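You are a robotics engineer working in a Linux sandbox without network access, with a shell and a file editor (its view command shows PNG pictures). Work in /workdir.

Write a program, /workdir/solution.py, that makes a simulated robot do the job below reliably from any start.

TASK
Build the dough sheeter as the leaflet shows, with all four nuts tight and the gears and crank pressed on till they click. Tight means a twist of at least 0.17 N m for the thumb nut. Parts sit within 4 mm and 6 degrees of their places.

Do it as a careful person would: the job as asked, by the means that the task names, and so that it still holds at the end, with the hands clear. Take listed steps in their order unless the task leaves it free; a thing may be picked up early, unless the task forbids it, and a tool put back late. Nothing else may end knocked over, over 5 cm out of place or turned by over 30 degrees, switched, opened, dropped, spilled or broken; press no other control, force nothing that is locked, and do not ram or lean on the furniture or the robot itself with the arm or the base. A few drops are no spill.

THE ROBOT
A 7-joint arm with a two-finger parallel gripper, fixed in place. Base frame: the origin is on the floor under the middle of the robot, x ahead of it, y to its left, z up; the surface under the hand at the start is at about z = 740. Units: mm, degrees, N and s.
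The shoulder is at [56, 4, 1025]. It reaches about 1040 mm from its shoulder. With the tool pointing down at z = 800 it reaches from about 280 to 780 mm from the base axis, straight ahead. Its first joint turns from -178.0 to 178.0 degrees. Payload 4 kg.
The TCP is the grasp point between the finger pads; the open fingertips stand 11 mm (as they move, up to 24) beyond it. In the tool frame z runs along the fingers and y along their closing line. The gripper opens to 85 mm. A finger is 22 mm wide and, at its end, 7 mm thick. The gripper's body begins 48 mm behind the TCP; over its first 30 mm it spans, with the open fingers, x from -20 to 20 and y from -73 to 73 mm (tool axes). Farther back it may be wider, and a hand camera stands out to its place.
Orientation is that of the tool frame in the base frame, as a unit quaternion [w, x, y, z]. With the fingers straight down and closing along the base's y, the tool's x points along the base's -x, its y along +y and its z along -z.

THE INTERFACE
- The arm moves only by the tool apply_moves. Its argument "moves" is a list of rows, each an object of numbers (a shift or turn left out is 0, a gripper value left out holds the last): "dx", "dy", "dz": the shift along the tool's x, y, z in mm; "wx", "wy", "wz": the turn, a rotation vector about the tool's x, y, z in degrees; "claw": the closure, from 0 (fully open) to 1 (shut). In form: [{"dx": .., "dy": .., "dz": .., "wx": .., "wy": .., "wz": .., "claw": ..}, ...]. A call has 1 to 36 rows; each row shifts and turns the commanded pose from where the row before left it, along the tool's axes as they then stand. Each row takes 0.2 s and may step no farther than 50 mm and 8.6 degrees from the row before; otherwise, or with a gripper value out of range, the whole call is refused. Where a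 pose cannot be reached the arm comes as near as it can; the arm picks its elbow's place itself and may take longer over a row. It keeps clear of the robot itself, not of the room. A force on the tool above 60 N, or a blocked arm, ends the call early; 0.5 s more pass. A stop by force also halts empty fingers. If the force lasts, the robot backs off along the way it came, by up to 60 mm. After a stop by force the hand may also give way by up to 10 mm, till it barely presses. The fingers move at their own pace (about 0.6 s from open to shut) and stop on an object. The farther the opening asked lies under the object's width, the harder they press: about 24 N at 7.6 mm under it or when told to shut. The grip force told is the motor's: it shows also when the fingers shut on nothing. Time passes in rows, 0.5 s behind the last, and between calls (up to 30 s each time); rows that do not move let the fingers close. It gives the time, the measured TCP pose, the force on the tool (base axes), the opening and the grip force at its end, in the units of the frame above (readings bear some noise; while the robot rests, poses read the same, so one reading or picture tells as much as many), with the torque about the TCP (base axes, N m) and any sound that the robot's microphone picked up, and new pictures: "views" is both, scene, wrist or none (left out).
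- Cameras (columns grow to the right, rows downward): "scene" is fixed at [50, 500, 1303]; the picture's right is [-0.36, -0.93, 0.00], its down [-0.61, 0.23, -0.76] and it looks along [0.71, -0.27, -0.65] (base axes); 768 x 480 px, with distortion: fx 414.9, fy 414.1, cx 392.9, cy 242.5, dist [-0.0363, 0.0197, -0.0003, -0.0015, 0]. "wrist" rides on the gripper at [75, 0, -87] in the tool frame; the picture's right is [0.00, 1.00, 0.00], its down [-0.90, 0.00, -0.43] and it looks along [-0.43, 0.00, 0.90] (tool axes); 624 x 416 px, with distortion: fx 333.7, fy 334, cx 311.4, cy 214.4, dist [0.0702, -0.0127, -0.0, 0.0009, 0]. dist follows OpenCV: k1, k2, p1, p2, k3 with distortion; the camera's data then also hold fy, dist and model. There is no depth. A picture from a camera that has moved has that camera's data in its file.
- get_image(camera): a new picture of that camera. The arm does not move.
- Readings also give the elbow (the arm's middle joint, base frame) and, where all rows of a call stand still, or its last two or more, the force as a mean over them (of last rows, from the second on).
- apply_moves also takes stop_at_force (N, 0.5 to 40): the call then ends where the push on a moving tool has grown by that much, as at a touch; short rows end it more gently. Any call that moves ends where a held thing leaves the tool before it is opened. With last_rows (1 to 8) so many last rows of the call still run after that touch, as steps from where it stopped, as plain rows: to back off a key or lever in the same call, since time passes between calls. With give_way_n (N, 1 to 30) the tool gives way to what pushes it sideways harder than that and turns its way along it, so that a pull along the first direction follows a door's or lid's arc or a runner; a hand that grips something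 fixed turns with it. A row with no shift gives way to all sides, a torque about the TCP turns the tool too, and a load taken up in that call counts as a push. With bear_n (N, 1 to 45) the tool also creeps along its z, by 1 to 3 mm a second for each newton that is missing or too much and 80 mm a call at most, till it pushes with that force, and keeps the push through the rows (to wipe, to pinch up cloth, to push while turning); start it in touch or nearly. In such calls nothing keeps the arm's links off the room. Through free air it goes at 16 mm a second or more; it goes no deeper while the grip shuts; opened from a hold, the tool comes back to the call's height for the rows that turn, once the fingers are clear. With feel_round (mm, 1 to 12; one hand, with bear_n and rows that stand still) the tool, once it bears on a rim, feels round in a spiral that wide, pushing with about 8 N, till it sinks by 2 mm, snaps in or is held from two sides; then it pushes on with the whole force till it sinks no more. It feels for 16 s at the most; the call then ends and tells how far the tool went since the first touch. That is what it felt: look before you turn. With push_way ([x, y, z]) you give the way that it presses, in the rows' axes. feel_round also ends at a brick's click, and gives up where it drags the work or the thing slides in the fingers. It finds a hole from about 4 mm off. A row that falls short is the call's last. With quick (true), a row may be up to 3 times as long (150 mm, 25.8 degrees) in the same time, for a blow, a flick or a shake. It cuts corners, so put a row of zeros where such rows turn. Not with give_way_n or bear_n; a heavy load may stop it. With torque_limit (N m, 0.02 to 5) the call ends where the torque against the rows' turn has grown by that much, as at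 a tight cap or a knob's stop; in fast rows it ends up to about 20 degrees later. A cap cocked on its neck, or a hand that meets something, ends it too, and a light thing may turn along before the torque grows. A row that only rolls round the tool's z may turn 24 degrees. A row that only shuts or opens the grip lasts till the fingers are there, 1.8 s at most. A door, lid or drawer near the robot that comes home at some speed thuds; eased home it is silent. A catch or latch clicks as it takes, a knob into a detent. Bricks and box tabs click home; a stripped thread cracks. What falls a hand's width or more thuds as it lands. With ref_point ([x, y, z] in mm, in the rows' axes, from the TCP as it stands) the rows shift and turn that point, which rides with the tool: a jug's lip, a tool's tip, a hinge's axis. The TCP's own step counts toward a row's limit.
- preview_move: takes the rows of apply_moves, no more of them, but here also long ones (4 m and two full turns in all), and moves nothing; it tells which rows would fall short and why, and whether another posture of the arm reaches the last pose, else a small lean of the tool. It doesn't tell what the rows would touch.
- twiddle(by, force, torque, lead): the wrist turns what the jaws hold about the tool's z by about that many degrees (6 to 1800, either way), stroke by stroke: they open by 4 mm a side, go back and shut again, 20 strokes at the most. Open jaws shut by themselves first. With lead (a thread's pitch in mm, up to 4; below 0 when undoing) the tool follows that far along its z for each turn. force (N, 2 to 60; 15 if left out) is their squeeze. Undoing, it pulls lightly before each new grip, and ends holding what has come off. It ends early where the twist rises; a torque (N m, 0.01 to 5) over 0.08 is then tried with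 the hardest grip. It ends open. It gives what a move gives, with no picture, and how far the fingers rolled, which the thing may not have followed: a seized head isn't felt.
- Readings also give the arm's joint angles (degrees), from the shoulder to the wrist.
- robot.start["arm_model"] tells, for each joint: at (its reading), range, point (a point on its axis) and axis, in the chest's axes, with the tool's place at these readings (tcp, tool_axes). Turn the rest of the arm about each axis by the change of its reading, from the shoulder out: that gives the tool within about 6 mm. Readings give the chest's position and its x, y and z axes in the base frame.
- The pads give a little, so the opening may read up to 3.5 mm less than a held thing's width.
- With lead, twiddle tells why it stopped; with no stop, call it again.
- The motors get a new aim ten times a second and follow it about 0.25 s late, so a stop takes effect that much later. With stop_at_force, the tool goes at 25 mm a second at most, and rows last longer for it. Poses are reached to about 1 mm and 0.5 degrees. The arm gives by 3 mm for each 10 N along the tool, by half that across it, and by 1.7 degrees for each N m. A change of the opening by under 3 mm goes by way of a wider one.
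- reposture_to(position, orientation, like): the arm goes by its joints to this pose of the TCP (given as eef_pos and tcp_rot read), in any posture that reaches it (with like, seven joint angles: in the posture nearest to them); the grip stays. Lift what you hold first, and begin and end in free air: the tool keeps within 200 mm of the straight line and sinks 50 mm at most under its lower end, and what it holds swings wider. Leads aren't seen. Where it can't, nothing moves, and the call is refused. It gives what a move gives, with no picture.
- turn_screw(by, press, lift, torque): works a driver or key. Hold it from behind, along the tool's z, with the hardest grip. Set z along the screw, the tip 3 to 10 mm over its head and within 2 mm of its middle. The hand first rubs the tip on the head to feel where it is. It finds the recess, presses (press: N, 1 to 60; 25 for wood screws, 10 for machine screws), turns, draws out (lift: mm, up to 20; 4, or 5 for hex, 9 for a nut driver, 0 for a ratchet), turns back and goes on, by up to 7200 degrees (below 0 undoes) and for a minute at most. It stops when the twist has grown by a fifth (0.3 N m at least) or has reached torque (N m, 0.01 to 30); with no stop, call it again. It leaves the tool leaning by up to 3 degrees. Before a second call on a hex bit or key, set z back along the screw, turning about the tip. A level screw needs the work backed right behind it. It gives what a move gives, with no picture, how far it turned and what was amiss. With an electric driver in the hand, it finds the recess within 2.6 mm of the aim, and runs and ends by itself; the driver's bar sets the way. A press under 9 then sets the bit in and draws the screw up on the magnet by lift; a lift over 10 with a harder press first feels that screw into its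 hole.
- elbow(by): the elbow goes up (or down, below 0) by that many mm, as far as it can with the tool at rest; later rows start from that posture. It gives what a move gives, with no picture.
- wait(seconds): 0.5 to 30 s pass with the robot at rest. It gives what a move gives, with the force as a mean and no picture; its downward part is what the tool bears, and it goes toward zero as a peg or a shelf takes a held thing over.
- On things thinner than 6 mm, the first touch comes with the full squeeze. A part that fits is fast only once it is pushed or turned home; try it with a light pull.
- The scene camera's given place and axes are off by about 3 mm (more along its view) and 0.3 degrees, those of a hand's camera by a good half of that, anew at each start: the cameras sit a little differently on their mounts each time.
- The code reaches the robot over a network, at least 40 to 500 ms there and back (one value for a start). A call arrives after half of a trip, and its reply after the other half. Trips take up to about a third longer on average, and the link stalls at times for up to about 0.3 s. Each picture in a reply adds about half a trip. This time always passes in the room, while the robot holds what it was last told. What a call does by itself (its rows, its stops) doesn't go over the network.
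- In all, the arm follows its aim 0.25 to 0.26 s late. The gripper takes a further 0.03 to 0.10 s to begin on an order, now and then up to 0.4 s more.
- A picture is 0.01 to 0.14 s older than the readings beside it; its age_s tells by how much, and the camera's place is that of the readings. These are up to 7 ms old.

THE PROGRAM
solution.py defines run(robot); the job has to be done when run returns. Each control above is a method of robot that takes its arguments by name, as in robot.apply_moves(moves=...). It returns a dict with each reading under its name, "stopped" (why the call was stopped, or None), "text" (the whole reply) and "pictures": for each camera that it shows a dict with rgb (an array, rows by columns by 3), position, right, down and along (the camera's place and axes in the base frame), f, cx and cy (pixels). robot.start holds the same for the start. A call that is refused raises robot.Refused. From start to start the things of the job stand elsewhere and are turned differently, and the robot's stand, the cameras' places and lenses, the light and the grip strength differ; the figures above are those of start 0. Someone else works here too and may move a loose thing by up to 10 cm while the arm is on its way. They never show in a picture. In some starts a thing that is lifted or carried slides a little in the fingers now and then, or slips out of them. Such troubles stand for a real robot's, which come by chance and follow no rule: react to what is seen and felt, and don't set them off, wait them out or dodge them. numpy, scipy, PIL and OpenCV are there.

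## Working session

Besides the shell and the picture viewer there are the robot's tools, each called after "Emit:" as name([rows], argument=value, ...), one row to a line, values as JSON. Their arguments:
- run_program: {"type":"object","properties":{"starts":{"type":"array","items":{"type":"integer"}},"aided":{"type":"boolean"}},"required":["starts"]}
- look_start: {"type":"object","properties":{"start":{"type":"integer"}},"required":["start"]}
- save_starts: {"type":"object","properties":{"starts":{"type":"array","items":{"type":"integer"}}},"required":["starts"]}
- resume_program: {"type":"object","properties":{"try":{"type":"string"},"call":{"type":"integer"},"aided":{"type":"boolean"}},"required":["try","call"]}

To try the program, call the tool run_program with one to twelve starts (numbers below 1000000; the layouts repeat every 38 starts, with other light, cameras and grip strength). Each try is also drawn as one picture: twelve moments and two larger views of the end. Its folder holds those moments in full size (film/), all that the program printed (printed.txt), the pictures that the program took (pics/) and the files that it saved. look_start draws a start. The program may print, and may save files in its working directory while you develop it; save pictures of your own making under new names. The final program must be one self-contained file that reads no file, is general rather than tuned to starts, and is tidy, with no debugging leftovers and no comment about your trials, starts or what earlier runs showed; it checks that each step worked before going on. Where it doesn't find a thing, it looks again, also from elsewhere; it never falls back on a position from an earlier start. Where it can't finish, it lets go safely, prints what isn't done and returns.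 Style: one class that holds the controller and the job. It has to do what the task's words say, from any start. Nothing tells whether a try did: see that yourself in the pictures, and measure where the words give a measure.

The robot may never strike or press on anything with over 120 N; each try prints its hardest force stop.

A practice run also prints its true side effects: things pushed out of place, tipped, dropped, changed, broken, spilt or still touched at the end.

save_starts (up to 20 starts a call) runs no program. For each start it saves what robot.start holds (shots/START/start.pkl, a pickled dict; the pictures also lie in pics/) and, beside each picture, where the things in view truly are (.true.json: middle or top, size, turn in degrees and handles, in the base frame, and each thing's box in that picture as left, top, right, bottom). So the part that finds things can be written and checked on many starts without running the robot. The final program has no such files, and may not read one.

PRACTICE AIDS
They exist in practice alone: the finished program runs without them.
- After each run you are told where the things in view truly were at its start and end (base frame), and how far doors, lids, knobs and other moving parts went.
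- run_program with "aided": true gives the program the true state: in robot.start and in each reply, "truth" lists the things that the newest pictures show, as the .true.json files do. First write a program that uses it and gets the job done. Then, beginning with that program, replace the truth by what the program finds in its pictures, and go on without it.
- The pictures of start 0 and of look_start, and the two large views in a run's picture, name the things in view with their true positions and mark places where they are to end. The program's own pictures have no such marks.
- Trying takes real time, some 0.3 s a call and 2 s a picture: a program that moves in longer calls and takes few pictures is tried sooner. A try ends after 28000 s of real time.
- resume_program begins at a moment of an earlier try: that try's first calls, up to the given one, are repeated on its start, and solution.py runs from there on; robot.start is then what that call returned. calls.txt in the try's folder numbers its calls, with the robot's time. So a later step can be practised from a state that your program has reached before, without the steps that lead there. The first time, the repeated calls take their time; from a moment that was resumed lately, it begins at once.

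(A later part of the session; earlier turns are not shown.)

```bash
cd /workdir && for s in 8 13; do grep " mv 0 \|STEP 1[2-6]\|entered\|seated" runs/015_start$s/log.txt | sed -n '/STEP 12/,$p' | sed 's/ e \[.*F / F /' | cut -c1-250; done | head -90
```

```text
[269 545s 893r] STEP 12 thumb nut
[281 575s 956r] entered -6.621910749260429
[282 577s 959r] seated 3.3780797613938693 [-2.71 -0.15  3.38]
[283 643s 1126r]    mv 0   [404.8 130.6 922.7] F [-0.4, 0.5, 0.5] M [0.02, 0.01, 0.0] w 34.8 q [89, 110, -45, 78, -175] fingers rolled: 950.0 | strokes: 6
[284 702s 1274r]    mv 0   [404.4 130.9 920.7] F [0.5, 0.3, 0.4] M [0.01, 0.03, -0.01] w 34.8 q [89, 110, -45, 77, -175] fingers rolled: 720.0 | strokes: 5
[285 754s 1404r]    mv 0   [404.5 131.  919.5] F [0.3, -1.3, 0.2] M [-0.01, 0.02, 0.03] w 34.8 q [62, 110, -28, 62, -123] fingers rolled: 515.0 | strokes: 5 | stopped: the twist at the wrist rose to the torque asked for
[289 759s 1412r] STEP 13 thumb nut
[301 786s 1456r] entered -6.116368386787856
[302 787s 1461r] seated 3.8909115411039954 [ 1.91 -0.15  3.89]
[305 802s 1491r]    mv 0   [465.  125.6 927.4] F [-1.0, -0.3, 0.4] M [0.02, -0.02, -0.02] w 35.6 q [27, 99, -13, 62, -155] fingers rolled: 300.0 | strokes: 2
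[308 820s 1531r]    mv 0   [464.4 125.5 925.8] F [0.2, -0.3, -0.2] M [-0.03, -0.04, 0.02] w 35.8 q [21, 99, -10, 61, -153] fingers rolled: 300.0 | strokes: 2
[311 838s 1569r]    mv 0   [464.9 125.9 925.2] F [0.5, -0.3, -0.1] M [0.02, -0.01, -0.01] w 36.9 q [20, 99, -9, 61, -150] fingers rolled: 300.0 | strokes: 2
[314 856s 1607r]    mv 0   [464.1 125.8 925.8] F [0.4, 0.0, -0.1] M [-0.03, -0.02, -0.01] w 36.3 q [19, 99, -9, 61, -151] fingers rolled: 300.0 | strokes: 2
[317 874s 1643r]    mv 0   [463.8 126.  924.5] F [-0.6, 0.0, -0.4] M [0.01, -0.02, 0.02] w 37.3 q [17, 99, -8, 60, -151] fingers rolled: 300.0 | strokes: 2
[320 891s 1684r]    mv 0   [464.6 125.4 923.8] F [0.3, -0.5, 0.2] M [-0.01, 0.02, 0.0] w 37.0 q [20, 99, -9, 60, -148] fingers rolled: 300.0 | strokes: 2
[323 909s 1724r]    mv 0   [464.7 125.7 923.3] F [0.6, 0.3, 0.3] M [0.01, -0.02, -0.02] w 36.6 q [17, 99, -8, 60, -152] fingers rolled: 300.0 | strokes: 2
[326 930s 1769r]    mv 0   [464.  125.7 923.3] F [0.3, -0.5, 0.0] M [-0.01, -0.02, 0.01] w 37.1 q [-67, 98, 40, 71, 33] fingers rolled: 70.0 | strokes: 3 | stopped: the twist at the wrist rose to the torque asked for
[330 934s 1775r] STEP 14 thumb nut
[342 975s 1849r] entered -4.754456014138494
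[343 977s 1852r] seated 5.246315703953521 [1.9  0.09 5.25]
[344 1037s 1924r]    mv 0   [387.8 -32.3 922.7] F [-0.3, -0.2, -0.1] M [-0.02, 0.01, 0.0] w 34.3 q [18, 120, -4, 48, -145] fingers rolled: 870.0 | strokes: 6
[345 1099s 2024r]    mv 0   [387.7 -32.3 920.4] F [-0.1, 0.7, 0.5] M [-0.02, -0.01, 0.02] w 34.3 q [106, 120, -51, 83, -176] fingers rolled: 810.0 | strokes: 6
[346 1158s 2124r]    mv 0   [388.2 -32.4 918.9] F [-0.2, -0.8, 0.1] M [0.0, 0.03, 0.01] w 34.3 q [84, 120, -36, 62, -115] fingers rolled: 512.0 | strokes: 6 | stopped: the twist at the wrist rose to the torque asked for
[350 1162s 2130r] STEP 15 thumb nut
[363 1193s 2163r] entered -6.614268209732845
[364 1195s 2166r] seated 3.479420604679152 [ 0.13 -0.02  3.48]
[367 1210s 2205r]    mv 0   [449.9 -38.1 926.4] F [0.0, 0.6, 0.0] M [-0.01, 0.0, -0.03] w 34.7 q [32, 105, -13, 59, -155] fingers rolled: 300.0 | strokes: 2
[370 1237s 2256r]    mv 0   [448.5 -38.1 925.7] F [-0.1, 0.2, 0.5] M [0.03, -0.01, 0.0] w 35.5 q [-49, 103, 24, 62, -9] fingers rolled: 300.0 | strokes: 3
[373 1253s 2296r]    mv 0   [447.6 -38.6 925.1] F [0.8, 1.1, -0.2] M [-0.04, -0.01, -0.02] w 37.1 q [12, 105, -4, 57, -121] fingers rolled: 300.0 | strokes: 2
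[376 1270s 2337r]    mv 0   [448.3 -38.4 925. ] F [0.2, -0.1, -0.2] M [-0.01, 0.01, 0.02] w 36.6 q [19, 105, -7, 58, -147] fingers rolled: 300.0 | strokes: 2
[379 1296s 2395r]    mv 0   [448.  -38.4 924. ] F [0.3, 0.5, 0.7] M [0.02, 0.0, 0.01] w 37.2 q [-45, 103, 22, 61, -1] fingers rolled: 300.0 | strokes: 3
[382 1312s 2437r]    mv 0   [448.1 -38.8 924. ] F [0.3, 0.3, 0.1] M [0.01, -0.04, 0.0] w 36.3 q [15, 105, -5, 58, -122] fingers rolled: 300.0 | strokes: 2
[385 1329s 2483r]    mv 0   [448.2 -38.4 923.1] F [-0.3, 0.2, -0.2] M [0.01, 0.01, 0.04] w 34.9 q [21, 105, -9, 58, -146] fingers rolled: 300.0 | strokes: 2
[388 1351s 2535r]    mv 0   [448.4 -38.4 923.5] F [0.4, 0.3, 0.8] M [0.02, 0.01, -0.01] w 36.9 q [-81, 103, 47, 76, 34] fingers rolled: 112.0 | strokes: 3 | stopped: the twist at the wrist rose to the torque asked for
[392 1356s 2540r] STEP 16 white gear
[270 589s 911r] STEP 12 thumb nut
[283 629s 995r] entered -4.174753748493553
[284 630s 1001r] seated 5.824868947878465 [ 0.05 -0.02  5.82]
[285 696s 1191r]    mv 0   [366.7 162.7 923.5] F [0.7, 0.2, -0.1] M [0.0, -0.02, 0.0] w 34.7 q [104, 116, -52, 85, -175] fingers rolled: 970.0 | strokes: 6
[286 768s 1375r]    mv 0   [366.3 163.  920.9] F [0.1, -0.1, -0.1] M [-0.01, -0.02, 0.01] w 34.7 q [93, 117, -45, 72, -175] fingers rolled: 890.0 | strokes: 6
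[287 808s 1481r]    mv 0   [366.8 163.  919.2] F [-0.5, 0.0, 0.2] M [0.02, 0.01, 0.01] w 34.7 q [76, 117, -34, 61, -107] fingers rolled: 320.0 | strokes: 4 | stopped: the twist at the wrist rose to the torque asked for
[291 813s 1487r] STEP 13 thumb nut
[304 850s 1555r] entered -3.877298996604204
[305 852s 1559r] seated 6.122701003395796 [-0.29  0.2   6.12]
[308 867s 1604r]    mv 0   [328.4 209.5 926.7] F [0.1, 0.5, 0.2] M [0.0, -0.02, -0.02] w 37.5 q [9, 116, -2, 51, -161] fingers rolled: 300.0 | strokes: 2
[311 895s 1663r]    mv 0   [328.2 208.7 925.5] F [-0.2, 0.7, -0.3] M [-0.04, -0.01, 0.03] w 37.2 q [-62, 115, 27, 56, -2] fingers rolled: 300.0 | strokes: 3
[314 912s 1710r]    mv 0   [328.4 208.6 925. ] F [-0.1, 0.3, -0.8] M [0.01, -0.04, -0.01] w 36.6 q [-8, 116, 3, 50, -124] fingers rolled: 300.0 | strokes: 2
[317 930s 1761r]    mv 0   [328.4 209.5 924.5] F [0.2, 0.7, -0.1] M [-0.02, 0.0, 0.01] w 36.1 q [-2, 116, 1, 51, -148] fingers rolled: 300.0 | strokes: 2
[320 948s 1809r]    mv 0   [328.4 209.4 923.8] F [0.4, -0.1, 0.0] M [0.04, -0.02, 0.02] w 37.2 q [-3, 116, 1, 50, -150] fingers rolled: 300.0 | strokes: 2
[323 967s 1845r]    mv 0   [328.7 209.3 923. ] F [0.1, -1.2, -0.5] M [0.03, 0.0, -0.03] w 36.9 q [-2, 116, 1, 50, -150] fingers rolled: 300.0 | strokes: 2
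[326 985s 1872r]    mv 0   [328.1 208.7 922.4] F [0.0, 0.4, -0.1] M [0.01, 0.0, 0.0] w 35.9 q [-1, 116, 1, 50, -150] fingers rolled: 300.0 | strokes: 2
[329 1010s 1906r]    mv 0   [327.8 209.6 922.2] F [0.2, 0.5, -0.7] M [-0.02, 0.01, -0.01] w 36.8 q [-79, 115, 41, 65, 41] fingers rolled: 115.0 | strokes: 3 | stopped: the twist at the wrist rose to the torque asked for
[333 1015s 1911r] STEP 14 thumb nut
[344 1048s 1953r] entered -4.933112781321976
[345 1050s 1957r] seated 5.066887218678024 [-1.27 -0.16  5.07]
[346 1114s 2071r]    mv 0   [493.3 266.5 922.9] F [0.3, 0.4, 0.6] M [-0.01, 0.01, 0.0] w 37.3 q [51, 86, -33, 69, -175] fingers rolled: 930.0 | strokes: 6
[347 1185s 2201r]    mv 0   [493.2 266.7 920. ] F [0.3, -0.2, -0.5] M [-0.03, 0.02, 0.02] w 37.3 q [52, 87, -33, 68, -175] fingers rolled: 900.0 | strokes: 6
[348 1224s 2299r]    mv 0   [493.3 267.6 919.7] F [0.0, -0.1, 0.0] M [0.0, -0.01, 0.0] w 36.8 q [30, 86, -19, 64, -118] fingers rolled: 322.0 | strokes: 4 | stopped: the twist at the wrist rose to the torque asked for
[352 1229s 2306r] STEP 15 thumb nut
[362 1256s 2342r] entered -4.519160553570529
[363 1258s 2349r] seated 5.482130602375796 [ 0.71 -0.68  5.48]
[366 1274s 2396r]    mv 0   [454.9 312.  924.3] F [-0.2, -0.1, 0.1] M [-0.02, -0.01, 0.03] w 36.5 q [19, 86, -11, 63, -141] fingers rolled: 300.0 | strokes: 2
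[369 1292s 2445r]    mv 0   [455.3 312.6 923.4] F [0.2, 0.0, -0.6] M [-0.01, -0.02, 0.0] w 35.6 q [21, 86, -13, 63, -148] fingers rolled: 300.0 | strokes: 2
[372 1311s 2492r]    mv 0   [455.3 312.6 922.8] F [0.6, 0.8, -0.5] M [0.02, 0.01, 0.02] w 37.1 q [22, 86, -13, 63, -150] fingers rolled: 300.0 | strokes: 2
[375 1329s 2548r]    mv 0   [455.4 312.4 922.4] F [0.4, 0.4, 0.0] M [0.03, 0.01, 0.0] w 34.7 q [23, 86, -14, 63, -149] fingers rolled: 300.0 | strokes: 2
[378 1348s 2603r]    mv 0   [455.4 312.9 922. ] F [-0.6, 0.5, -0.4] M [0.0, -0.02, -0.03] w 37.2 q [19, 86, -12, 63, -152] fingers rolled: 300.0 | strokes: 2
[381 1367s 2658r]    mv 0   [455.3 313.4 921.2] F [0.2, 0.9, -0.1] M [-0.01, -0.01, -0.03] w 37.2 q [20, 86, -12, 63, -150] fingers rolled: 300.0 | strokes: 2
[384 1385s 2719r]    mv 0   [456.  314.1 920.1] F [-0.6, -0.9, -1.2] M [0.02, -0.04, 0.01] w 34.7 q [24, 86, -15, 63, -148] fingers rolled: 300.0 | strokes: 2
[387 1414s 2790r]    mv 0   [455.4 313.6 919.1] F [-0.7, -0.1, -0.7] M [0.01, 0.0, 0.0] w 36.8 q [-58, 84, 40, 72, 21] fingers rolled: 71.0 | strokes: 4 | stopped: the twist at the wrist rose to the torque asked for
[391 1419s 2797r] STEP 16 white gear
```

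```bash
cd /workdir && sed -n '/STEP 2/,$p' runs/015_start0/log.txt | cut -c1-220 | head -50; grep -B8 -A14 "fingers missed" runs/015_start8/log.txt | cut -c1-200
```

```text
[72 170s 239r] STEP 2 bronze bearing
[73 176s 243r]    mv 18 w85  [392. 111. 864.] e [-0.3 -0.8 -1.4] 0.3 F [-0.6, -0.4, -0.2] M [-0.02, 0.0, 0.02] w 85.4 q [4, 120, -2, 39, 13] 
[74 176s 245r] again bronze bearing [-0.02 -0.17] -0.25 found 0.78 0.78 of 145
[74 176s 245r] grasp bronze bearing [ 18.59 350.47  55.13   0.     0.     9.66] opening 41.8 [ 0.    0.   20.43]
[75 178s 246r]    mv 6 w42  [391.7 110.7 790.9] e [-0.6 -1.  -1.5] 0.3 F [-1.0, -0.9, 0.0] M [-0.03, 0.0, 0.02] w 42.0 q [5, 124, -5, 26, 15] 
[76 179s 247r]    mv 1   [392.3 111.7 792.4] e [ 0.  0. -0.] 0.3 F [-0.9, 0.1, -0.5] M [0.01, 0.0, -0.01] w 42.0 q [5, 124, -5, 26, 15] 
[77 181s 249r]    mv 5  stop=10 [392.7 111.8 770.5] e [0.4 0.1 0.1] 0.3 F [0.2, -0.2, 0.9] M [0.01, -0.01, 0.02] w 42.0 q [4, 124, -6, 22, 15] 
[78 183s 251r]    mv 1 w0  [392.7 111.6 770.5] e [ 0.4 -0.1  0.1] 0.4 F [0.4, -0.2, 0.1] M [0.0, -0.01, 0.02] w 25.9 q [4, 124, -6, 22, 16] 
[79 184s 254r]    mv 4   [392.7 111.8 815.5] e [0.4 0.1 0.1] 0.4 F [0.2, -0.7, -0.1] M [0.02, 0.0, -0.01] w 0.1 q [5, 123, -4, 30, 14] 
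[79 184s 254r] TROUBLE the bronze bearing slipped out
[80 189s 258r]    mv 17 w85  [405.5 403.2 865.3] e [-0.5 -0.3 -0.1] 0.2 F [-1.0, -0.8, 0.1] M [0.03, 0.01, -0.03] w 85.4 q [-5, 83, 4, 57, 17] 
[81 189s 260r] again bronze bearing [ 0.82 -0.27] 0.08 found 0.76 0.76 of 145
[81 189s 260r] grasp bronze bearing [ 49.31 531.83  55.13   0.    -0.    20.22] opening 41.8 [ 0.    0.   20.43]
[82 191s 261r]    mv 6 w42  [405.6 403.2 791.7] e [-1.2  0.  -0.7] 0.2 F [0.2, 0.6, 0.7] M [-0.02, 0.02, 0.0] w 42.7 q [-5, 87, 5, 47, 16] 
[83 193s 263r]    mv 5  stop=10 [405.4 403.2 770.2] e [-1.4  0.  -0.2] 0.2 F [-0.3, 0.0, -0.2] M [0.0, -0.01, 0.02] w 42.7 q [-5, 88, 5, 44, 16] 
[84 194s 264r]    mv 1 w0  [405.6 403.4 770.5] e [-1.2  0.2  0.1] 0.2 F [0.5, 0.1, 0.5] M [0.0, -0.05, 0.03] w 26.2 q [-4, 88, 5, 44, 16] 
[85 196s 266r]    mv 4   [405.9 402.5 815.5] e [-0.9 -0.7  0.1] 0.1 F [-0.2, -0.6, -1.6] M [0.04, 0.01, -0.02] w 26.2 q [-5, 86, 5, 50, 17] 
[86 202s 279r]    mv 25   [636.5 185.6 922.8] e [-0.4  0.  -0.3] 0.3 F [-0.6, -0.6, -1.1] M [-0.02, -0.02, -0.01] w 26.2 q [13, 59, -10, 76, -16] 
[87 202s 281r] in hand [-0.22  0.59  0.06] [-0.   -0.03 -0.03] found 0.67 of 140
[87 202s 281r] in hand [-1.    0.59  1.09] [ 0.04 -0.88 -0.09] found 0.73 of 139
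[87 202s 281r] base [-0.47 -0.28] 0.23 found 0.65 of 453
[87 202s 281r] host cheek [0.03 0.25 0.  ] [0.   0.   0.06] found 0.63 of 37
[88 204s 283r]    mv 3   [636.1 186.8 909.4] e [-0.5  1.  -0.8] 0.2 F [-0.8, 0.1, -1.5] M [0.0, 0.02, 0.03] w 26.2 q [13, 61, -10, 74, -16] 
[89 205s 285r]    mv 1   [636.8 185.1 910.2] e [ 0.2 -0.7  0. ] 0.2 F [0.2, 0.0, -2.4] M [-0.01, -0.02, -0.01] w 26.2 q [13, 60, -10, 74, -16] 
[90 206s 287r]    mv 1   [636.  186.6 910.3] e [-0.6  0.8  0.1] 0.3 F [0.0, -0.3, -1.7] M [0.0, -0.01, 0.03] w 26.2 q [13, 61, -9, 73, -16] 
[91 206s 289r]    mv 1   [637.4 185.9 909.5] e [ 0.8  0.1 -0.7] 0.3 F [0.0, 0.0, -1.9] M [0.01, -0.03, -0.03] w 26.2 q [13, 61, -10, 73, -16] 
[92 209s 292r]    mv 7  stop=7 [637.3 186.3 900.3] e [0.7 0.5 0.1] 0.3 F [0.6, -0.3, -1.3] M [-0.03, -0.03, 0.0] w 26.2 q [13, 62, -10, 72, -16] 
[92 209s 292r] entered -6.875193040859401
[93 212s 299r]    mv 13  stop=10 [637.3 186.4 836.4] e [0.7 0.6 0.3] 0.3 F [-0.2, 0.5, -0.7] M [0.02, 0.0, -0.02] w 26.2 q [12, 67, -10, 63, -15] 
[94 216s 307r]    mv 21  stop=7 [637.4 186.6 818.8] e [ 0.8  0.8 14. ] 0.2 F [0.1, 0.2, 0.4] M [0.02, 0.02, -0.01] w 26.2 q [12, 68, -10, 61, -15] stopped in row 17: FORCE; 
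[95 218s 312r]    mv 10  stop=7 [637.1 186.4 818.7] e [-0.3 -0.2 13.5] 0.0 F [0.6, 0.3, -0.7] M [-0.02, 0.08, -0.03] w 26.2 q [11, 68, -10, 61, -15] stopped in row 4: FORCE; 
[95 218s 312r] seated 9.522077264731335 [-0.61  0.53  9.52]
[96 219s 314r]    mv 1 w33  [636.9 186.3 818.7] e [-0.2 -0.1  0. ] 0.1 F [-0.5, 0.9, -0.5] M [0.07, 0.03, -0.04] w 32.8 q [11, 67, -10, 61, -15] 
[97 222s 316r]    mv 7   [636.6 185.5 913.6] e [-0.5 -0.9 -0.1] 0.0 F [0.7, -0.1, -0.2] M [0.03, 0.01, 0.0] w 32.8 q [12, 61, -9, 74, -16] 
[98 223s 317r]    mv 1 w85  [636.5 185.7 913.4] e [-0.6 -0.7 -0.3] 0.1 F [-2.1, 0.8, -0.1] M [-0.01, 0.03, 0.01] w 85.0 q [12, 61, -9, 74, -16] 
[99 223s 318r] base [0.49 0.03] -0.14 found 0.68 of 531
[99 223s 318r] check bronze bearing [0. 0. 0.] [ 0. -0. -0.] found 0.00 of 0
[99 223s 318r] STEP 3 bronze bearing
[100 227s 322r]    mv 15 w85  [436.4  56.1 958.9] e [ 0.2 -0.  -0.1] 0.1 F [0.4, -1.3, -0.2] M [-0.02, 0.02, 0.02] w 85.0 q [24, 106, -7, 59, -52] 
[102 233s 328r]    mv 22 w85  [394.6 180.9 959.1] e [ 0.1 -1.3  0.1] 0.1 F [0.5, 0.0, 0.0] M [0.0, 0.03, 0.0] w 85.0 q [-5, 106, 2, 59, 59] 
[103 233s 330r] found
[103 233s 330r] found bronze bearing:[410.  90. 753.]:0.73
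[103 233s 330r] found
[104 241s 338r]    mv 30 w85  [409.4  90.  864.1] e [-0.4  0.1 -0. ] 0.2 F [-0.2, -0.3, -0.3] M [-0.01, 0.02, -0.01] w 85.0 q [23, 118, -13, 41, -65] 
[105 241s 339r] again bronze bearing [-0.36  0.16] 0.25 found 0.67 0.67 of 122
[105 241s 339r] grasp bronze bearing [ 14.47 360.8   53.8    0.    -0.   -78.59] opening 55.7 [-16.2   0.   -0. ]
[106 243s 341r]    mv 5 w56  [408.7  89.5 796.8] e [-0.8 -0.6 -0.2] 0.2 F [0.0, 0.5, 0.8] M [-0.03, -0.01, 0.0] w 55.9 q [18, 122, -19, 29, -59] 
[107 245s 343r]    mv 6  stop=10 [408.5  89.5 768.4] e [-1.  -0.6 -0.7] 0.2 F [-0.6, -0.5, 0.2] M [0.01, 0.04, -0.01] w 55.9 q [15, 123, -22, 24, -57] 
[108 247s 345r]    mv 1 w0  [408.6  89.5 768.9] e [-0.9 -0.6 -0.2] 0.2 F [0.4, -0.7, 0.7] M [0.0, -0.03, 0.01] w 39.6 q [15, 123, -22, 24, -57] 
[109 248s 347r]    mv 4   [409.4  90.2 814.3] e [-0.1  0.1  0.2] 0.2 F [0.2, 0.0, -2.2] M [0.01, 0.03, -0.01] w 39.6 q [20, 122, -18, 32, -60] 
[130 280s 430r]    mv 22 w85  [255.3 237.4 885.6] e [ 0.4  0.1 -2.8] 0.5 F [0.0, -0.2, 0.1] M [0.03, 0.03, 0.02] w 84.7 q [-7, 125, 3, 41, -34] 
[131 280s 432r] again gap block [-0.74 -0.32] -0.20 found 0.80 0.80 of 164
[131 280s 432r] grasp gap block [ 50.68 306.51  78.23   0.     0.   -31.07] opening 41.8 [ 0.    0.   31.93]
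[132 282s 434r]    mv 5 w42  [254.6 238.1 816.3] e [0.5 1.1 0.9] 0.2 F [-0.6, 0.5, 0.8] M [0.01, 0.04, -0.02] w 42.1 q [-6, 130, 5, 26, -36] 
[133 284s 435r]    mv 5  stop=10 [254.8 237.2 793.2] e [ 0.7  0.2 -0.2] 0.2 F [0.0, 0.2, -1.0] M [0.0, -0.01, -0.03] w 42.6 q [-4, 132, 6, 21, -37] 
[134 285s 436r]    mv 1 w0  [254.8 237.3 793. ] e [ 0.7  0.3 -0.4] 0.2 F [-0.7, 0.7, -0.2] M [-0.02, 0.03, 0.01] w 0.0 q [-4, 132, 6, 21, -37] 
[135 286s 437r]    mv 1 w42  [254.8 237.3 793.1] e [ 0.7  0.3 -0.3] 0.2 F [-0.6, -0.5, -0.5] M [0.0, -0.02, -0.05] w 42.6 q [-4, 132, 6, 21, -37] 
[136 288s 439r]    mv 6   [255.1 237.2 887.3] e [ 1.   0.2 -1.1] 0.2 F [-0.2, 0.7, 0.3] M [-0.01, 0.01, -0.02] w 42.8 q [-8, 125, 3, 41, -34] 
[136 288s 439r] TROUBLE the fingers missed the gap block
[137 290s 442r]    mv 2 w85  [254.9 237.2 886.9] e [ 0.8  0.2 -1.5] 0.2 F [0.2, -0.5, 0.2] M [0.01, -0.01, 0.01] w 84.8 q [-8, 125, 3, 41, -34] 
[138 290s 444r] again gap block [ 0.09 -0.1 ] -0.82 found 0.01 0.00 of 164
[138 290s 444r] TROUBLE the gap block is not where it was
[139 294s 448r]    mv 14 w85  [509.1 523.5 888.4] e [-1.5 -0.7 -0. ] 0.3 F [0.2, -0.2, 0.5] M [0.0, 0.0, -0.02] w 84.8 q [9, 30, -8, 87, -87] 
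[140 294s 450r] again gap block [-0.15 -0.46] -0.15 found 0.83 0.83 of 163
[140 294s 450r] grasp gap block [ 49.3  690.97  78.23  -0.    -0.   -89.96] opening 41.8 [ 0.    0.   31.93]
[141 296s 451r]    mv 6 w42  [510.4 524.1 816.2] e [-0.1  0.4  0.8] 0.4 F [0.0, 0.9, 0.3] M [0.02, 0.03, -0.02] w 42.8 q [8, 37, -8, 77, -86] 
[142 298s 454r]    mv 5  stop=10 [509.8 525.1 794.1] e [-0.7  1.4  0.7] 0.4 F [0.3, -0.3, 0.8] M [-0.01, -0.02, 0.0] w 42.8 q [8, 38, -8, 75, -86] 
[143 299s 455r]    mv 1 w0  [509.8 525.  794.2] e [-0.7  1.3  0.8] 0.4 F [0.1, 0.3, -0.7] M [0.02, 0.03, 0.0] w 26.1 q [8, 38, -8, 75, -86] 
[144 301s 458r]    mv 4   [510.5 525.5 839.2] e [0.  1.8 0.8] 0.4 F [-0.5, 0.2, -0.3] M [0.01, 0.01, -0.02] w 26.1 q [9, 35, -8, 80, -87] 
[145 306s 468r]    mv 25   [433.8 127.7 946.3] e [ 1.1  0.3 -0.5] 0.4 F [-0.3, -0.3, -0.3] M [0.02, 0.01, 0.01] w 26.1 q [3, 105, -1, 57, -22] 
[146 306s 469r] in hand [-0.52  0.23  0.07] [ 0.   -0.07 -0.08] found 0.71 of 176
[146 306s 469r] in hand [-0.68  0.29  0.34] [ 0.02 -0.22 -0.27] found 0.72 of 169
[146 306s 469r] base [ 0.27 -0.46] 0.15 found 0.63 of 614
```

```bash
cd /workdir && sed -n '/^\[109/,$p' runs/015_start0/log.txt | grep -v " mv " | cut -c1-160 | head -12; cat > tmp/sum.py <<'E'
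import sys,re,glob
for d in sys.argv[1:]:
    print('==',d);row=''
    for l in open(d+'/log.txt'):
        m=re.match(r'\[(\d+) (\d+)s (\d+)r\] +(.*)',l)
        if not m: continue
        t=re.sub(r' +',' ',m[4]).replace('[ ','[').replace(' ]',']')
        t=re.sub(r'(-?\d+\.\d\d+)(e-?\d+)?',lambda k:f'{float(k[0]):.2f}'.replace('0.','.',1) if abs(float(k[0]))<1 else f'{float(k[0]):.1f}',t)
        if t.startswith('STEP'):
            if row: print(row)
            row=f'{m[1]} {t[5:13]}:'
        elif t.startswith(('in hand','entered','seated','pressed','TROUBLE','check','host')): row+=' |'+t.replace('in hand','H').replace('found ','f').replace('entered','E').replace('seated','S').replace(' of ','/')
        elif 'feel=' in t: row+=' FEEL'
        if 'sound' in t: row+=' '+t[t.index('sound'):][:30]
    print(row)
E
python3 tmp/sum.py runs/015_start{13,4} | cut -c1-330
```

```text
[116 264s 369r] again bronze bearing [-1.71 -1.33] 0.32 found 0.70 0.70 of 123
[116 264s 369r] grasp bronze bearing [ 37.34 400.23  53.8    0.     0.     2.97] opening 55.7 [-16.2   0.   -0. ]
[127 282s 393r] again bronze bearing [ 0.29 -0.15] 0.09 found 0.71 0.71 of 120
[127 282s 393r] grasp bronze bearing [ 37.3  402.54  53.8   -0.     0.     2.78] opening 55.7 [-16.2   0.   -0. ]
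[138 300s 415r] again bronze bearing [ 0.04 -0.27] -0.23 found 0.66 0.66 of 122
[138 300s 415r] grasp bronze bearing [ 37.31 402.26  53.8    0.     0.     2.46] opening 55.7 [-16.2   0.   -0. ]
[147 317s 433r] Traceback (most recent call last): |   File "solution.py", line 1316, in run |     else: me.run() |           ~~~~~~^^ |   File "solution.py", l
== runs/015_start13
33 0 cheek: |H [-.06 .38 .02] [.01 -.19 .04] f.63/189 |H [-.67 .66 1.5] [.35 -.15 -.02] f.71/188 |host base [-.42 .07 0.] [0. -0. .03] f.52/16 |E -6.8 |S .68 [-.39 .46 .68] |check cheek [-.19 .11 -0.3] [.04 .07 .25] f.80/180
52 1 cheek: |H [-.18 .62 .09] [-.01 -.16 -.09] f.67/185 |H [-1.1 1.0 1.1] [.16 .07 -0.2] f.68/185 |host base [.04 -.08 -0.] [-0. -0. 0.] f.41/10 |E -7.4 |S .29 [1.3 -.18 .29] |check cheek [.27 .17 .02] [.08 -.03 .26] f.82/180
69 2 bronze: |H [.17 -.08 .06] [-0. 0. .07] f.64/149 |H [-1.0 .03 1.7] [.17 -1.1 .33] f.71/149 |host cheek [-.34 -.24 0.] [-0. 0. -0.] f.59/36 |E -5.8 |S 8.6 [0.8 -.09 8.7] |check bronze bearing [0. 0. 0.] [0. -0. 0.] f.00/0
90 3 bronze: |H [-.29 .16 .04] [.01 .01 -.19] f.57/149 |H [-1.6 .29 1.7] [.38 -1.1 -.35] f.68/140 |host cheek [.59 .28 0.] [-0. 0. .08] f.61/37 |E -6.1 |S 9.6 [-.95 .34 9.6] |check bronze bearing [-.22 -.08 -.02] [-0. -.73 .56] f.76/21
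109 4 white : |H [.39 .38 -0.1] [-0. .02 .01] f.58/84 |H [1.1 .38 -.56] [-.01 -.32 .02] f.66/84 |host bronze bearing [-0. -0. 0.] [0. 0. 0.] f.00/0 |E -6.3 |S .50 [-.38 -.42 0.5] |check white roller [-1.2 -.12 .21] [-0. -.57 -.06] f.71/134
129 5 gap bl: |H [0.5 .29 .09] [0. -.08 -.08] f.68/170 |H [.25 .31 .49] [.03 -.31 -.11] f.70/171 |host cheek [.22 .09 0.] [0. -0. .01] f.62/34 |E -6.5 |S .31 [-.28 .08 .31] |check gap block [.82 -1.0 2.1] [-.07 -1.9 -.09] f.75/92
147 6 gap bl: |H [.33 .02 .08] [.05 -0.1 -.22] f.67/178 |H [.14 0.1 .44] [.53 -0.4 -0.2] f.72/177 |host cheek [-.33 -.13 0.] [0. -0. -.02] f.63/35 |E -5.8 |S .42 [0.2 -.32 .42] |check gap block [.45 -.78 1.6] [.41 -1.3 -.98] f.72/96
178 7 steel : |H [-.63 .19 -.08] [-0. .01 .21] f.57/87 |H [.74 .36 .35] [-.13 -2.2 .51] f.52/87 |host gap block [.19 .15 -0.] [0. -0. .02] f.25/7 |E -6.7 |S -.40 [-.33 .34 -0.4] |check steel roller [-.06 .09 .58] [0. -.96 .14] f.77/134
196 8 top be: |H [.37 .28 .09] [-.03 .04 -.01] f.67/132 |H [-.81 .18 1.3] [-.55 1.4 -.11] f.78/142 |host cheek [.57 -.01 0.] [0. 0. .02] f.63/34 |E -6.7 |S -.45 [.06 .91 -.45] |check top bearing [.11 -.31 .97] [.14 -0.5 -.11] f.87/106
216 9 top be: |H [-.13 .32 .02] [.02 .08 -.13] f.67/132 |H [-.93 .38 1.1] [.14 1.1 -.21] f.75/133 |host cheek [-.44 -.23 0.] [0. -0. .02] f.65/34 |E -6.3 |S .27 [-.31 .47 .27] |check top bearing [-.05 -.15 .66] [0.3 -.51 .02] f.87/105
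233 10 cap b: |H [-.14 .26 .07] [0. .02 .32] f.58/108 |H [-.53 .18 .48] [.16 1.2 .57] f.69/106 |host base [0. 0. -0.] [-0. 0. -0.] f.09/1 |E -6.2 |S .55 [.09 .12 .55] |check cap bar [.22 -.06 .11] [-1.4 .11 .03] f.75/107
250 11 cap b: |H [-0.2 .39 .08] [0. .03 -.05] f.69/100 |H [-.46 .39 .02] [0.3 .99 -.01] f.74/100 |host base [.05 0. -0.] [-0. 0. .01] f.09/1 |E -6.2 |S .01 [.26 0.4 .01] |check cap bar [.12 .53 .14] [-1.5 .74 -.17] f.73/107
270 12 thumb: |H [-.06 .14 .01] [-0. .01 0.] f.47/45 |H [-2.0 -.37 2.5] [-0.2 -.81 -.01] f.50/44 |host base [-0.4 .15 0.] [0. -0. -.01] f.33/13 FEEL |E -4.2 |S 5.8 [.05 -.02 5.8] |check thumb nut [-0. .09 -0.4] [-.42 0.1 -0.] f.59/50
291 13 thumb: |H [-.37 -.05 0.] [0. -0. -0.] f.44/48 |H [-.84 -.02 .68] [.21 -.31 0.] f.46/47 |host base [-.09 .36 0.] [0. 0. -0.] f.38/11 FEEL |E -3.9 |S 6.1 [-.29 0.2 6.1] |check thumb nut [.73 .54 -.34] [-.77 .05 -0.] f.57/50
333 14 thumb: |H [0.4 .01 .03] [0. 0. 0.] f.50/49 |H [-.93 -.04 1.8] [.03 -.71 0.] f.56/49 |host base [-.09 .52 0.] [0. 0. -0.] f.40/14 FEEL |E -4.9 |S 5.1 [-1.3 -.16 5.1] |check thumb nut [-.03 .19 -.34] [-1.1 -0. 0.] f.61/50
352 15 thumb: |H [-0.2 -.14 .01] [-0. -0. -0.] f.51/36 |H [-1.6 .21 2.0] [.14 -.06 .01] f.57/39 |host base [-.38 .01 0.] [0. -0. .01] f.38/12 |E -4.5 |S 5.5 [.71 -.68 5.5] |check thumb nut [-.36 -.02 -.59] [-.86 -.38 -.01] f.62/50
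391 16 white: |TROUBLE no free way
== runs/015_start4
33 0 cheek: |H [.12 .31 .15] [.06 -0.1 -.13] f.69/189 |H [-.71 .15 1.] [.26 .25 -.28] f.73/193 |host base [-0.1 -.07 0.] [0. 0. -.03] f.42/14 |E -6.4 |S .33 [-0.4 .21 .33] |check cheek [.05 -.08 -.37] [-.06 -.15 -.34] f.82/181
50 1 cheek: |H [0.4 -.12 .08] [.02 -0. .16] f.56/193 |H [-.31 .11 1.3] [-.08 .09 -.17] f.62/196 |host base [.13 -.08 -0.] [-0. 0. .01] f.43/8 |E -6.1 |S .35 [.56 -.39 .35] |check cheek [.12 .05 -.48] [.18 -.17 0.2] f.74/182
67 2 bronze: |TROUBLE the fingers missed the bronze bearing |TROUBLE the bronze bearing is not where it was |H [-.41 .32 .07] [-0. .03 -.04] f.65/141 |H [-1.9 .13 2.2] [-.23 -.98 -.08] f.71/148 |host cheek [-.52 -.15 0.] [-0. -0. -.01] f.60/37 |E -6.4 |S 9.5 [-1.0 .27 9.5] |check bronze bearing [0. 0. 0.] [0. -0. 0.] f.00/0
93 3 bronze: |H [-.53 .37 .02] [0. -.03 -.09] f.70/141 |H [-1.5 .24 1.3] [-0.3 -1.1 -0.4] f.74/142 |host cheek [.26 -.13 -0.] [0. 0. .06] f.65/37 |E -6.5 |S 8.9 [.41 .02 8.9] |check bronze bearing [0. 0. 0.] [0. -0. 0.] f.00/0
117 4 white : |H [-.21 -0. -.08] [0. -.03 .01] f.68/87 |H [-.21 .01 -.47] [-0. -.21 .02] f.72/88 |host bronze bearing [.08 .09 -0.] [-0. 0. .01] f.26/5 |E -6.5 |S -.12 [0.5 -.54 -.12] |check white roller [.79 -.12 .15] [-0. -.63 -.07] f.78/134
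137 5 gap bl: |H [0.1 .44 .09] [-0. -.07 .07] f.68/171 |H [-.69 .52 1.2] [0.4 -.41 .43] f.74/171 |host cheek [-0.4 -0.1 -0.] [-0. 0. -.05] f.66/35 |E -7.3 |S .70 [-.02 -.35 0.7] |check gap block [.17 -.08 .03] [.32 -.11 .03] f.81/89
155 6 gap bl: |H [0.1 .54 .07] [-.01 -0.1 .13] f.72/170 |H [-.21 .57 .53] [-.27 -.47 .27] f.74/170 |host cheek [.19 .31 0.] [-0. -0. .03] f.67/35 FEEL |E -77.7 |S .41 [-1.4 -.29 .41] |check gap block [-1.0 -.83 .79] [.56 -.27 -0.7] f.75/92
174 7 steel : |H [-.26 -.01 -.01] [0. -.05 .01] f.66/90 |H [-.32 -.01 -.08] [0. -.24 0.] f.66/89 |host gap block [-.12 -.27 0.] [-0. -0. -.06] f.21/6 |E -7.0 |S -.20 [-.14 -0. -0.2] |check steel roller [.46 .25 -.15] [-0. -.65 -0.2] f.76/139
193 8 top be: |H [-.65 .79 .05] [-0. -.07 -.08] f.64/132 |H [-.62 .79 0.4] [-.07 -1.1 -.23] f.70/130 |host cheek [-.26 -.18 -0.] [-0. -0. -.05] f.65/34 |E -7.4 |S .26 [-.21 -.02 .26] |check top bearing [.06 -.28 .57] [.08 -.06 -.02] f.87/106
212 9 top be: |H [-.55 .28 .05] [.01 -.06 -.21] f.58/132 |H [-.46 .55 .39] [-.16 -1.1 -1.3] f.70/129 |host cheek [-.19 -.22 0.] [-0. 0. .02] f.69/34 |E -7.1 |S -.01 [.09 .14 -.01] |check top bearing [.09 -.18 .55] [-.13 .58 -.28] f.85/110
231 10 cap b: |H [-.11 0.2 .09] [-0. .05 -.27] f.74/107 |H [-.43 .24 .03] [-0.1 1.0 -.37] f.75/106 |host base [-.01 0. 0.] [0. -0. 0.] f.09/1 |E -6.6 |S .32 [-.06 .01 .32] |check cap bar [.05 .66 -.05] [-1.8 .08 -.11] f.78/108
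251 11 cap b: |H [-.33 .15 .08] [-0. .04 .11] f.69/107 |H [-.64 .14 0.7] [0.2 -.06 0.1] f.72/107 |host base [-.03 -0. 0.] [0. 0. -0.] f.12/2 |E -6.8 |S .59 [0.1 -0.6 .59] |check cap bar [-.09 0.1 .28] [-.04 .22 .46] f.77/108
270 12 thumb: |H [-.19 -.23 .02] [-0. -0. -0.] f.55/45 |H [-1.6 -.23 2.1] [.12 -1.1 -0.] f.63/45 |host base [-.14 -.12 -0.] [0. -0. -0.] f.47/17 |E -3.7 |S 6.3 [.17 -.24 6.3] |check thumb nut [.27 .24 .17] [-.72 -0.5 -0.] f.69/50
289 13 thumb: |H [-.58 .07 .02] [-0. .01 -0.] f.51/48 |H [-2.2 .05 2.3] [.06 -.98 0.] f.62/47 |host base [-.13 0. 0.] [0. 0. .01] f.48/14 |E -4.6 |S 4.3 [-.17 -.03 4.3] |check thumb nut [-0.1 .18 -.51] [-.22 -.42 -0.] f.67/49
329 14 thumb: |H [.29 .23 .03] [-0. 0. -0.] f.45/45 |H [-2.0 -.01 3.2] [.04 -.89 -0.] f.63/48 |host base [.18 .03 -0.] [-0. -0. -.03] f.45/15 |E -3.5 |S 2.8 [.33 -.08 2.8] |check thumb nut [-.08 -.14 .12] [.89 .45 -0.] f.70/49
348 15 thumb: |H [.06 -.21 .02] [0. -0. -0.] f.49/45 |H [-1.1 -.22 1.2] [-.05 3.7 -.02] f.50/45 |host base [.12 .18 -0.] [-0. -0. .03] f.47/16 |E -3.8 |S 6.3 [.67 -.51 6.3] |check thumb nut [-.15 .17 -.14] [-.35 -.21 -.01] f.63/50
390 16 white: |TROUBLE no free way
```

```bash
cd /workdir && wc -l src/*.py && cat make.py
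```

```text
   19 src/0_head.py
  192 src/a_geom.py
  131 src/b_parts.py
  311 src/c_see.py
  192 src/d_arm.py
  134 src/e_look.py
  284 src/f_job.py
   53 src/z_dev.py
 1316 total
"""make.py [final] [stop=N] [resume=runs/X:step] [exp=file]"""
import sys,glob,pickle,base64,zlib,re
a=dict(x.split('=') if '=' in x else (x,1) for x in sys.argv[1:])
fs=[f for f in sorted(glob.glob('/workdir/src/*.py')) if 'z_dev' not in f];s=''.join(open(f).read() for f in fs)
if 'final' in a:
    s=re.sub(r'( +)if not LOG.resume\(self\): #DEV\n +',r'\1',s)
    s=''.join(l for l in s.splitlines(True) if '#DEV' not in l)
else:
    st=''
    if 'resume' in a:
        d,i=a['resume'].split(':');raw=open(f'{d}/state{int(i):02d}.pkl','rb').read();st=base64.b64encode(zlib.compress(raw)).decode();print('call',pickle.loads(raw)[0])
    s+=f"\nSTOP={a.get('stop',99)}\nSTATE={st!r}\n"+open('/workdir/src/z_dev.py').read()
    if 'exp' in a: s+=open(a['exp']).read()
compile(s,'solution.py','exec');open(a.get('out','/workdir/solution.py'),'w').write(s)
```

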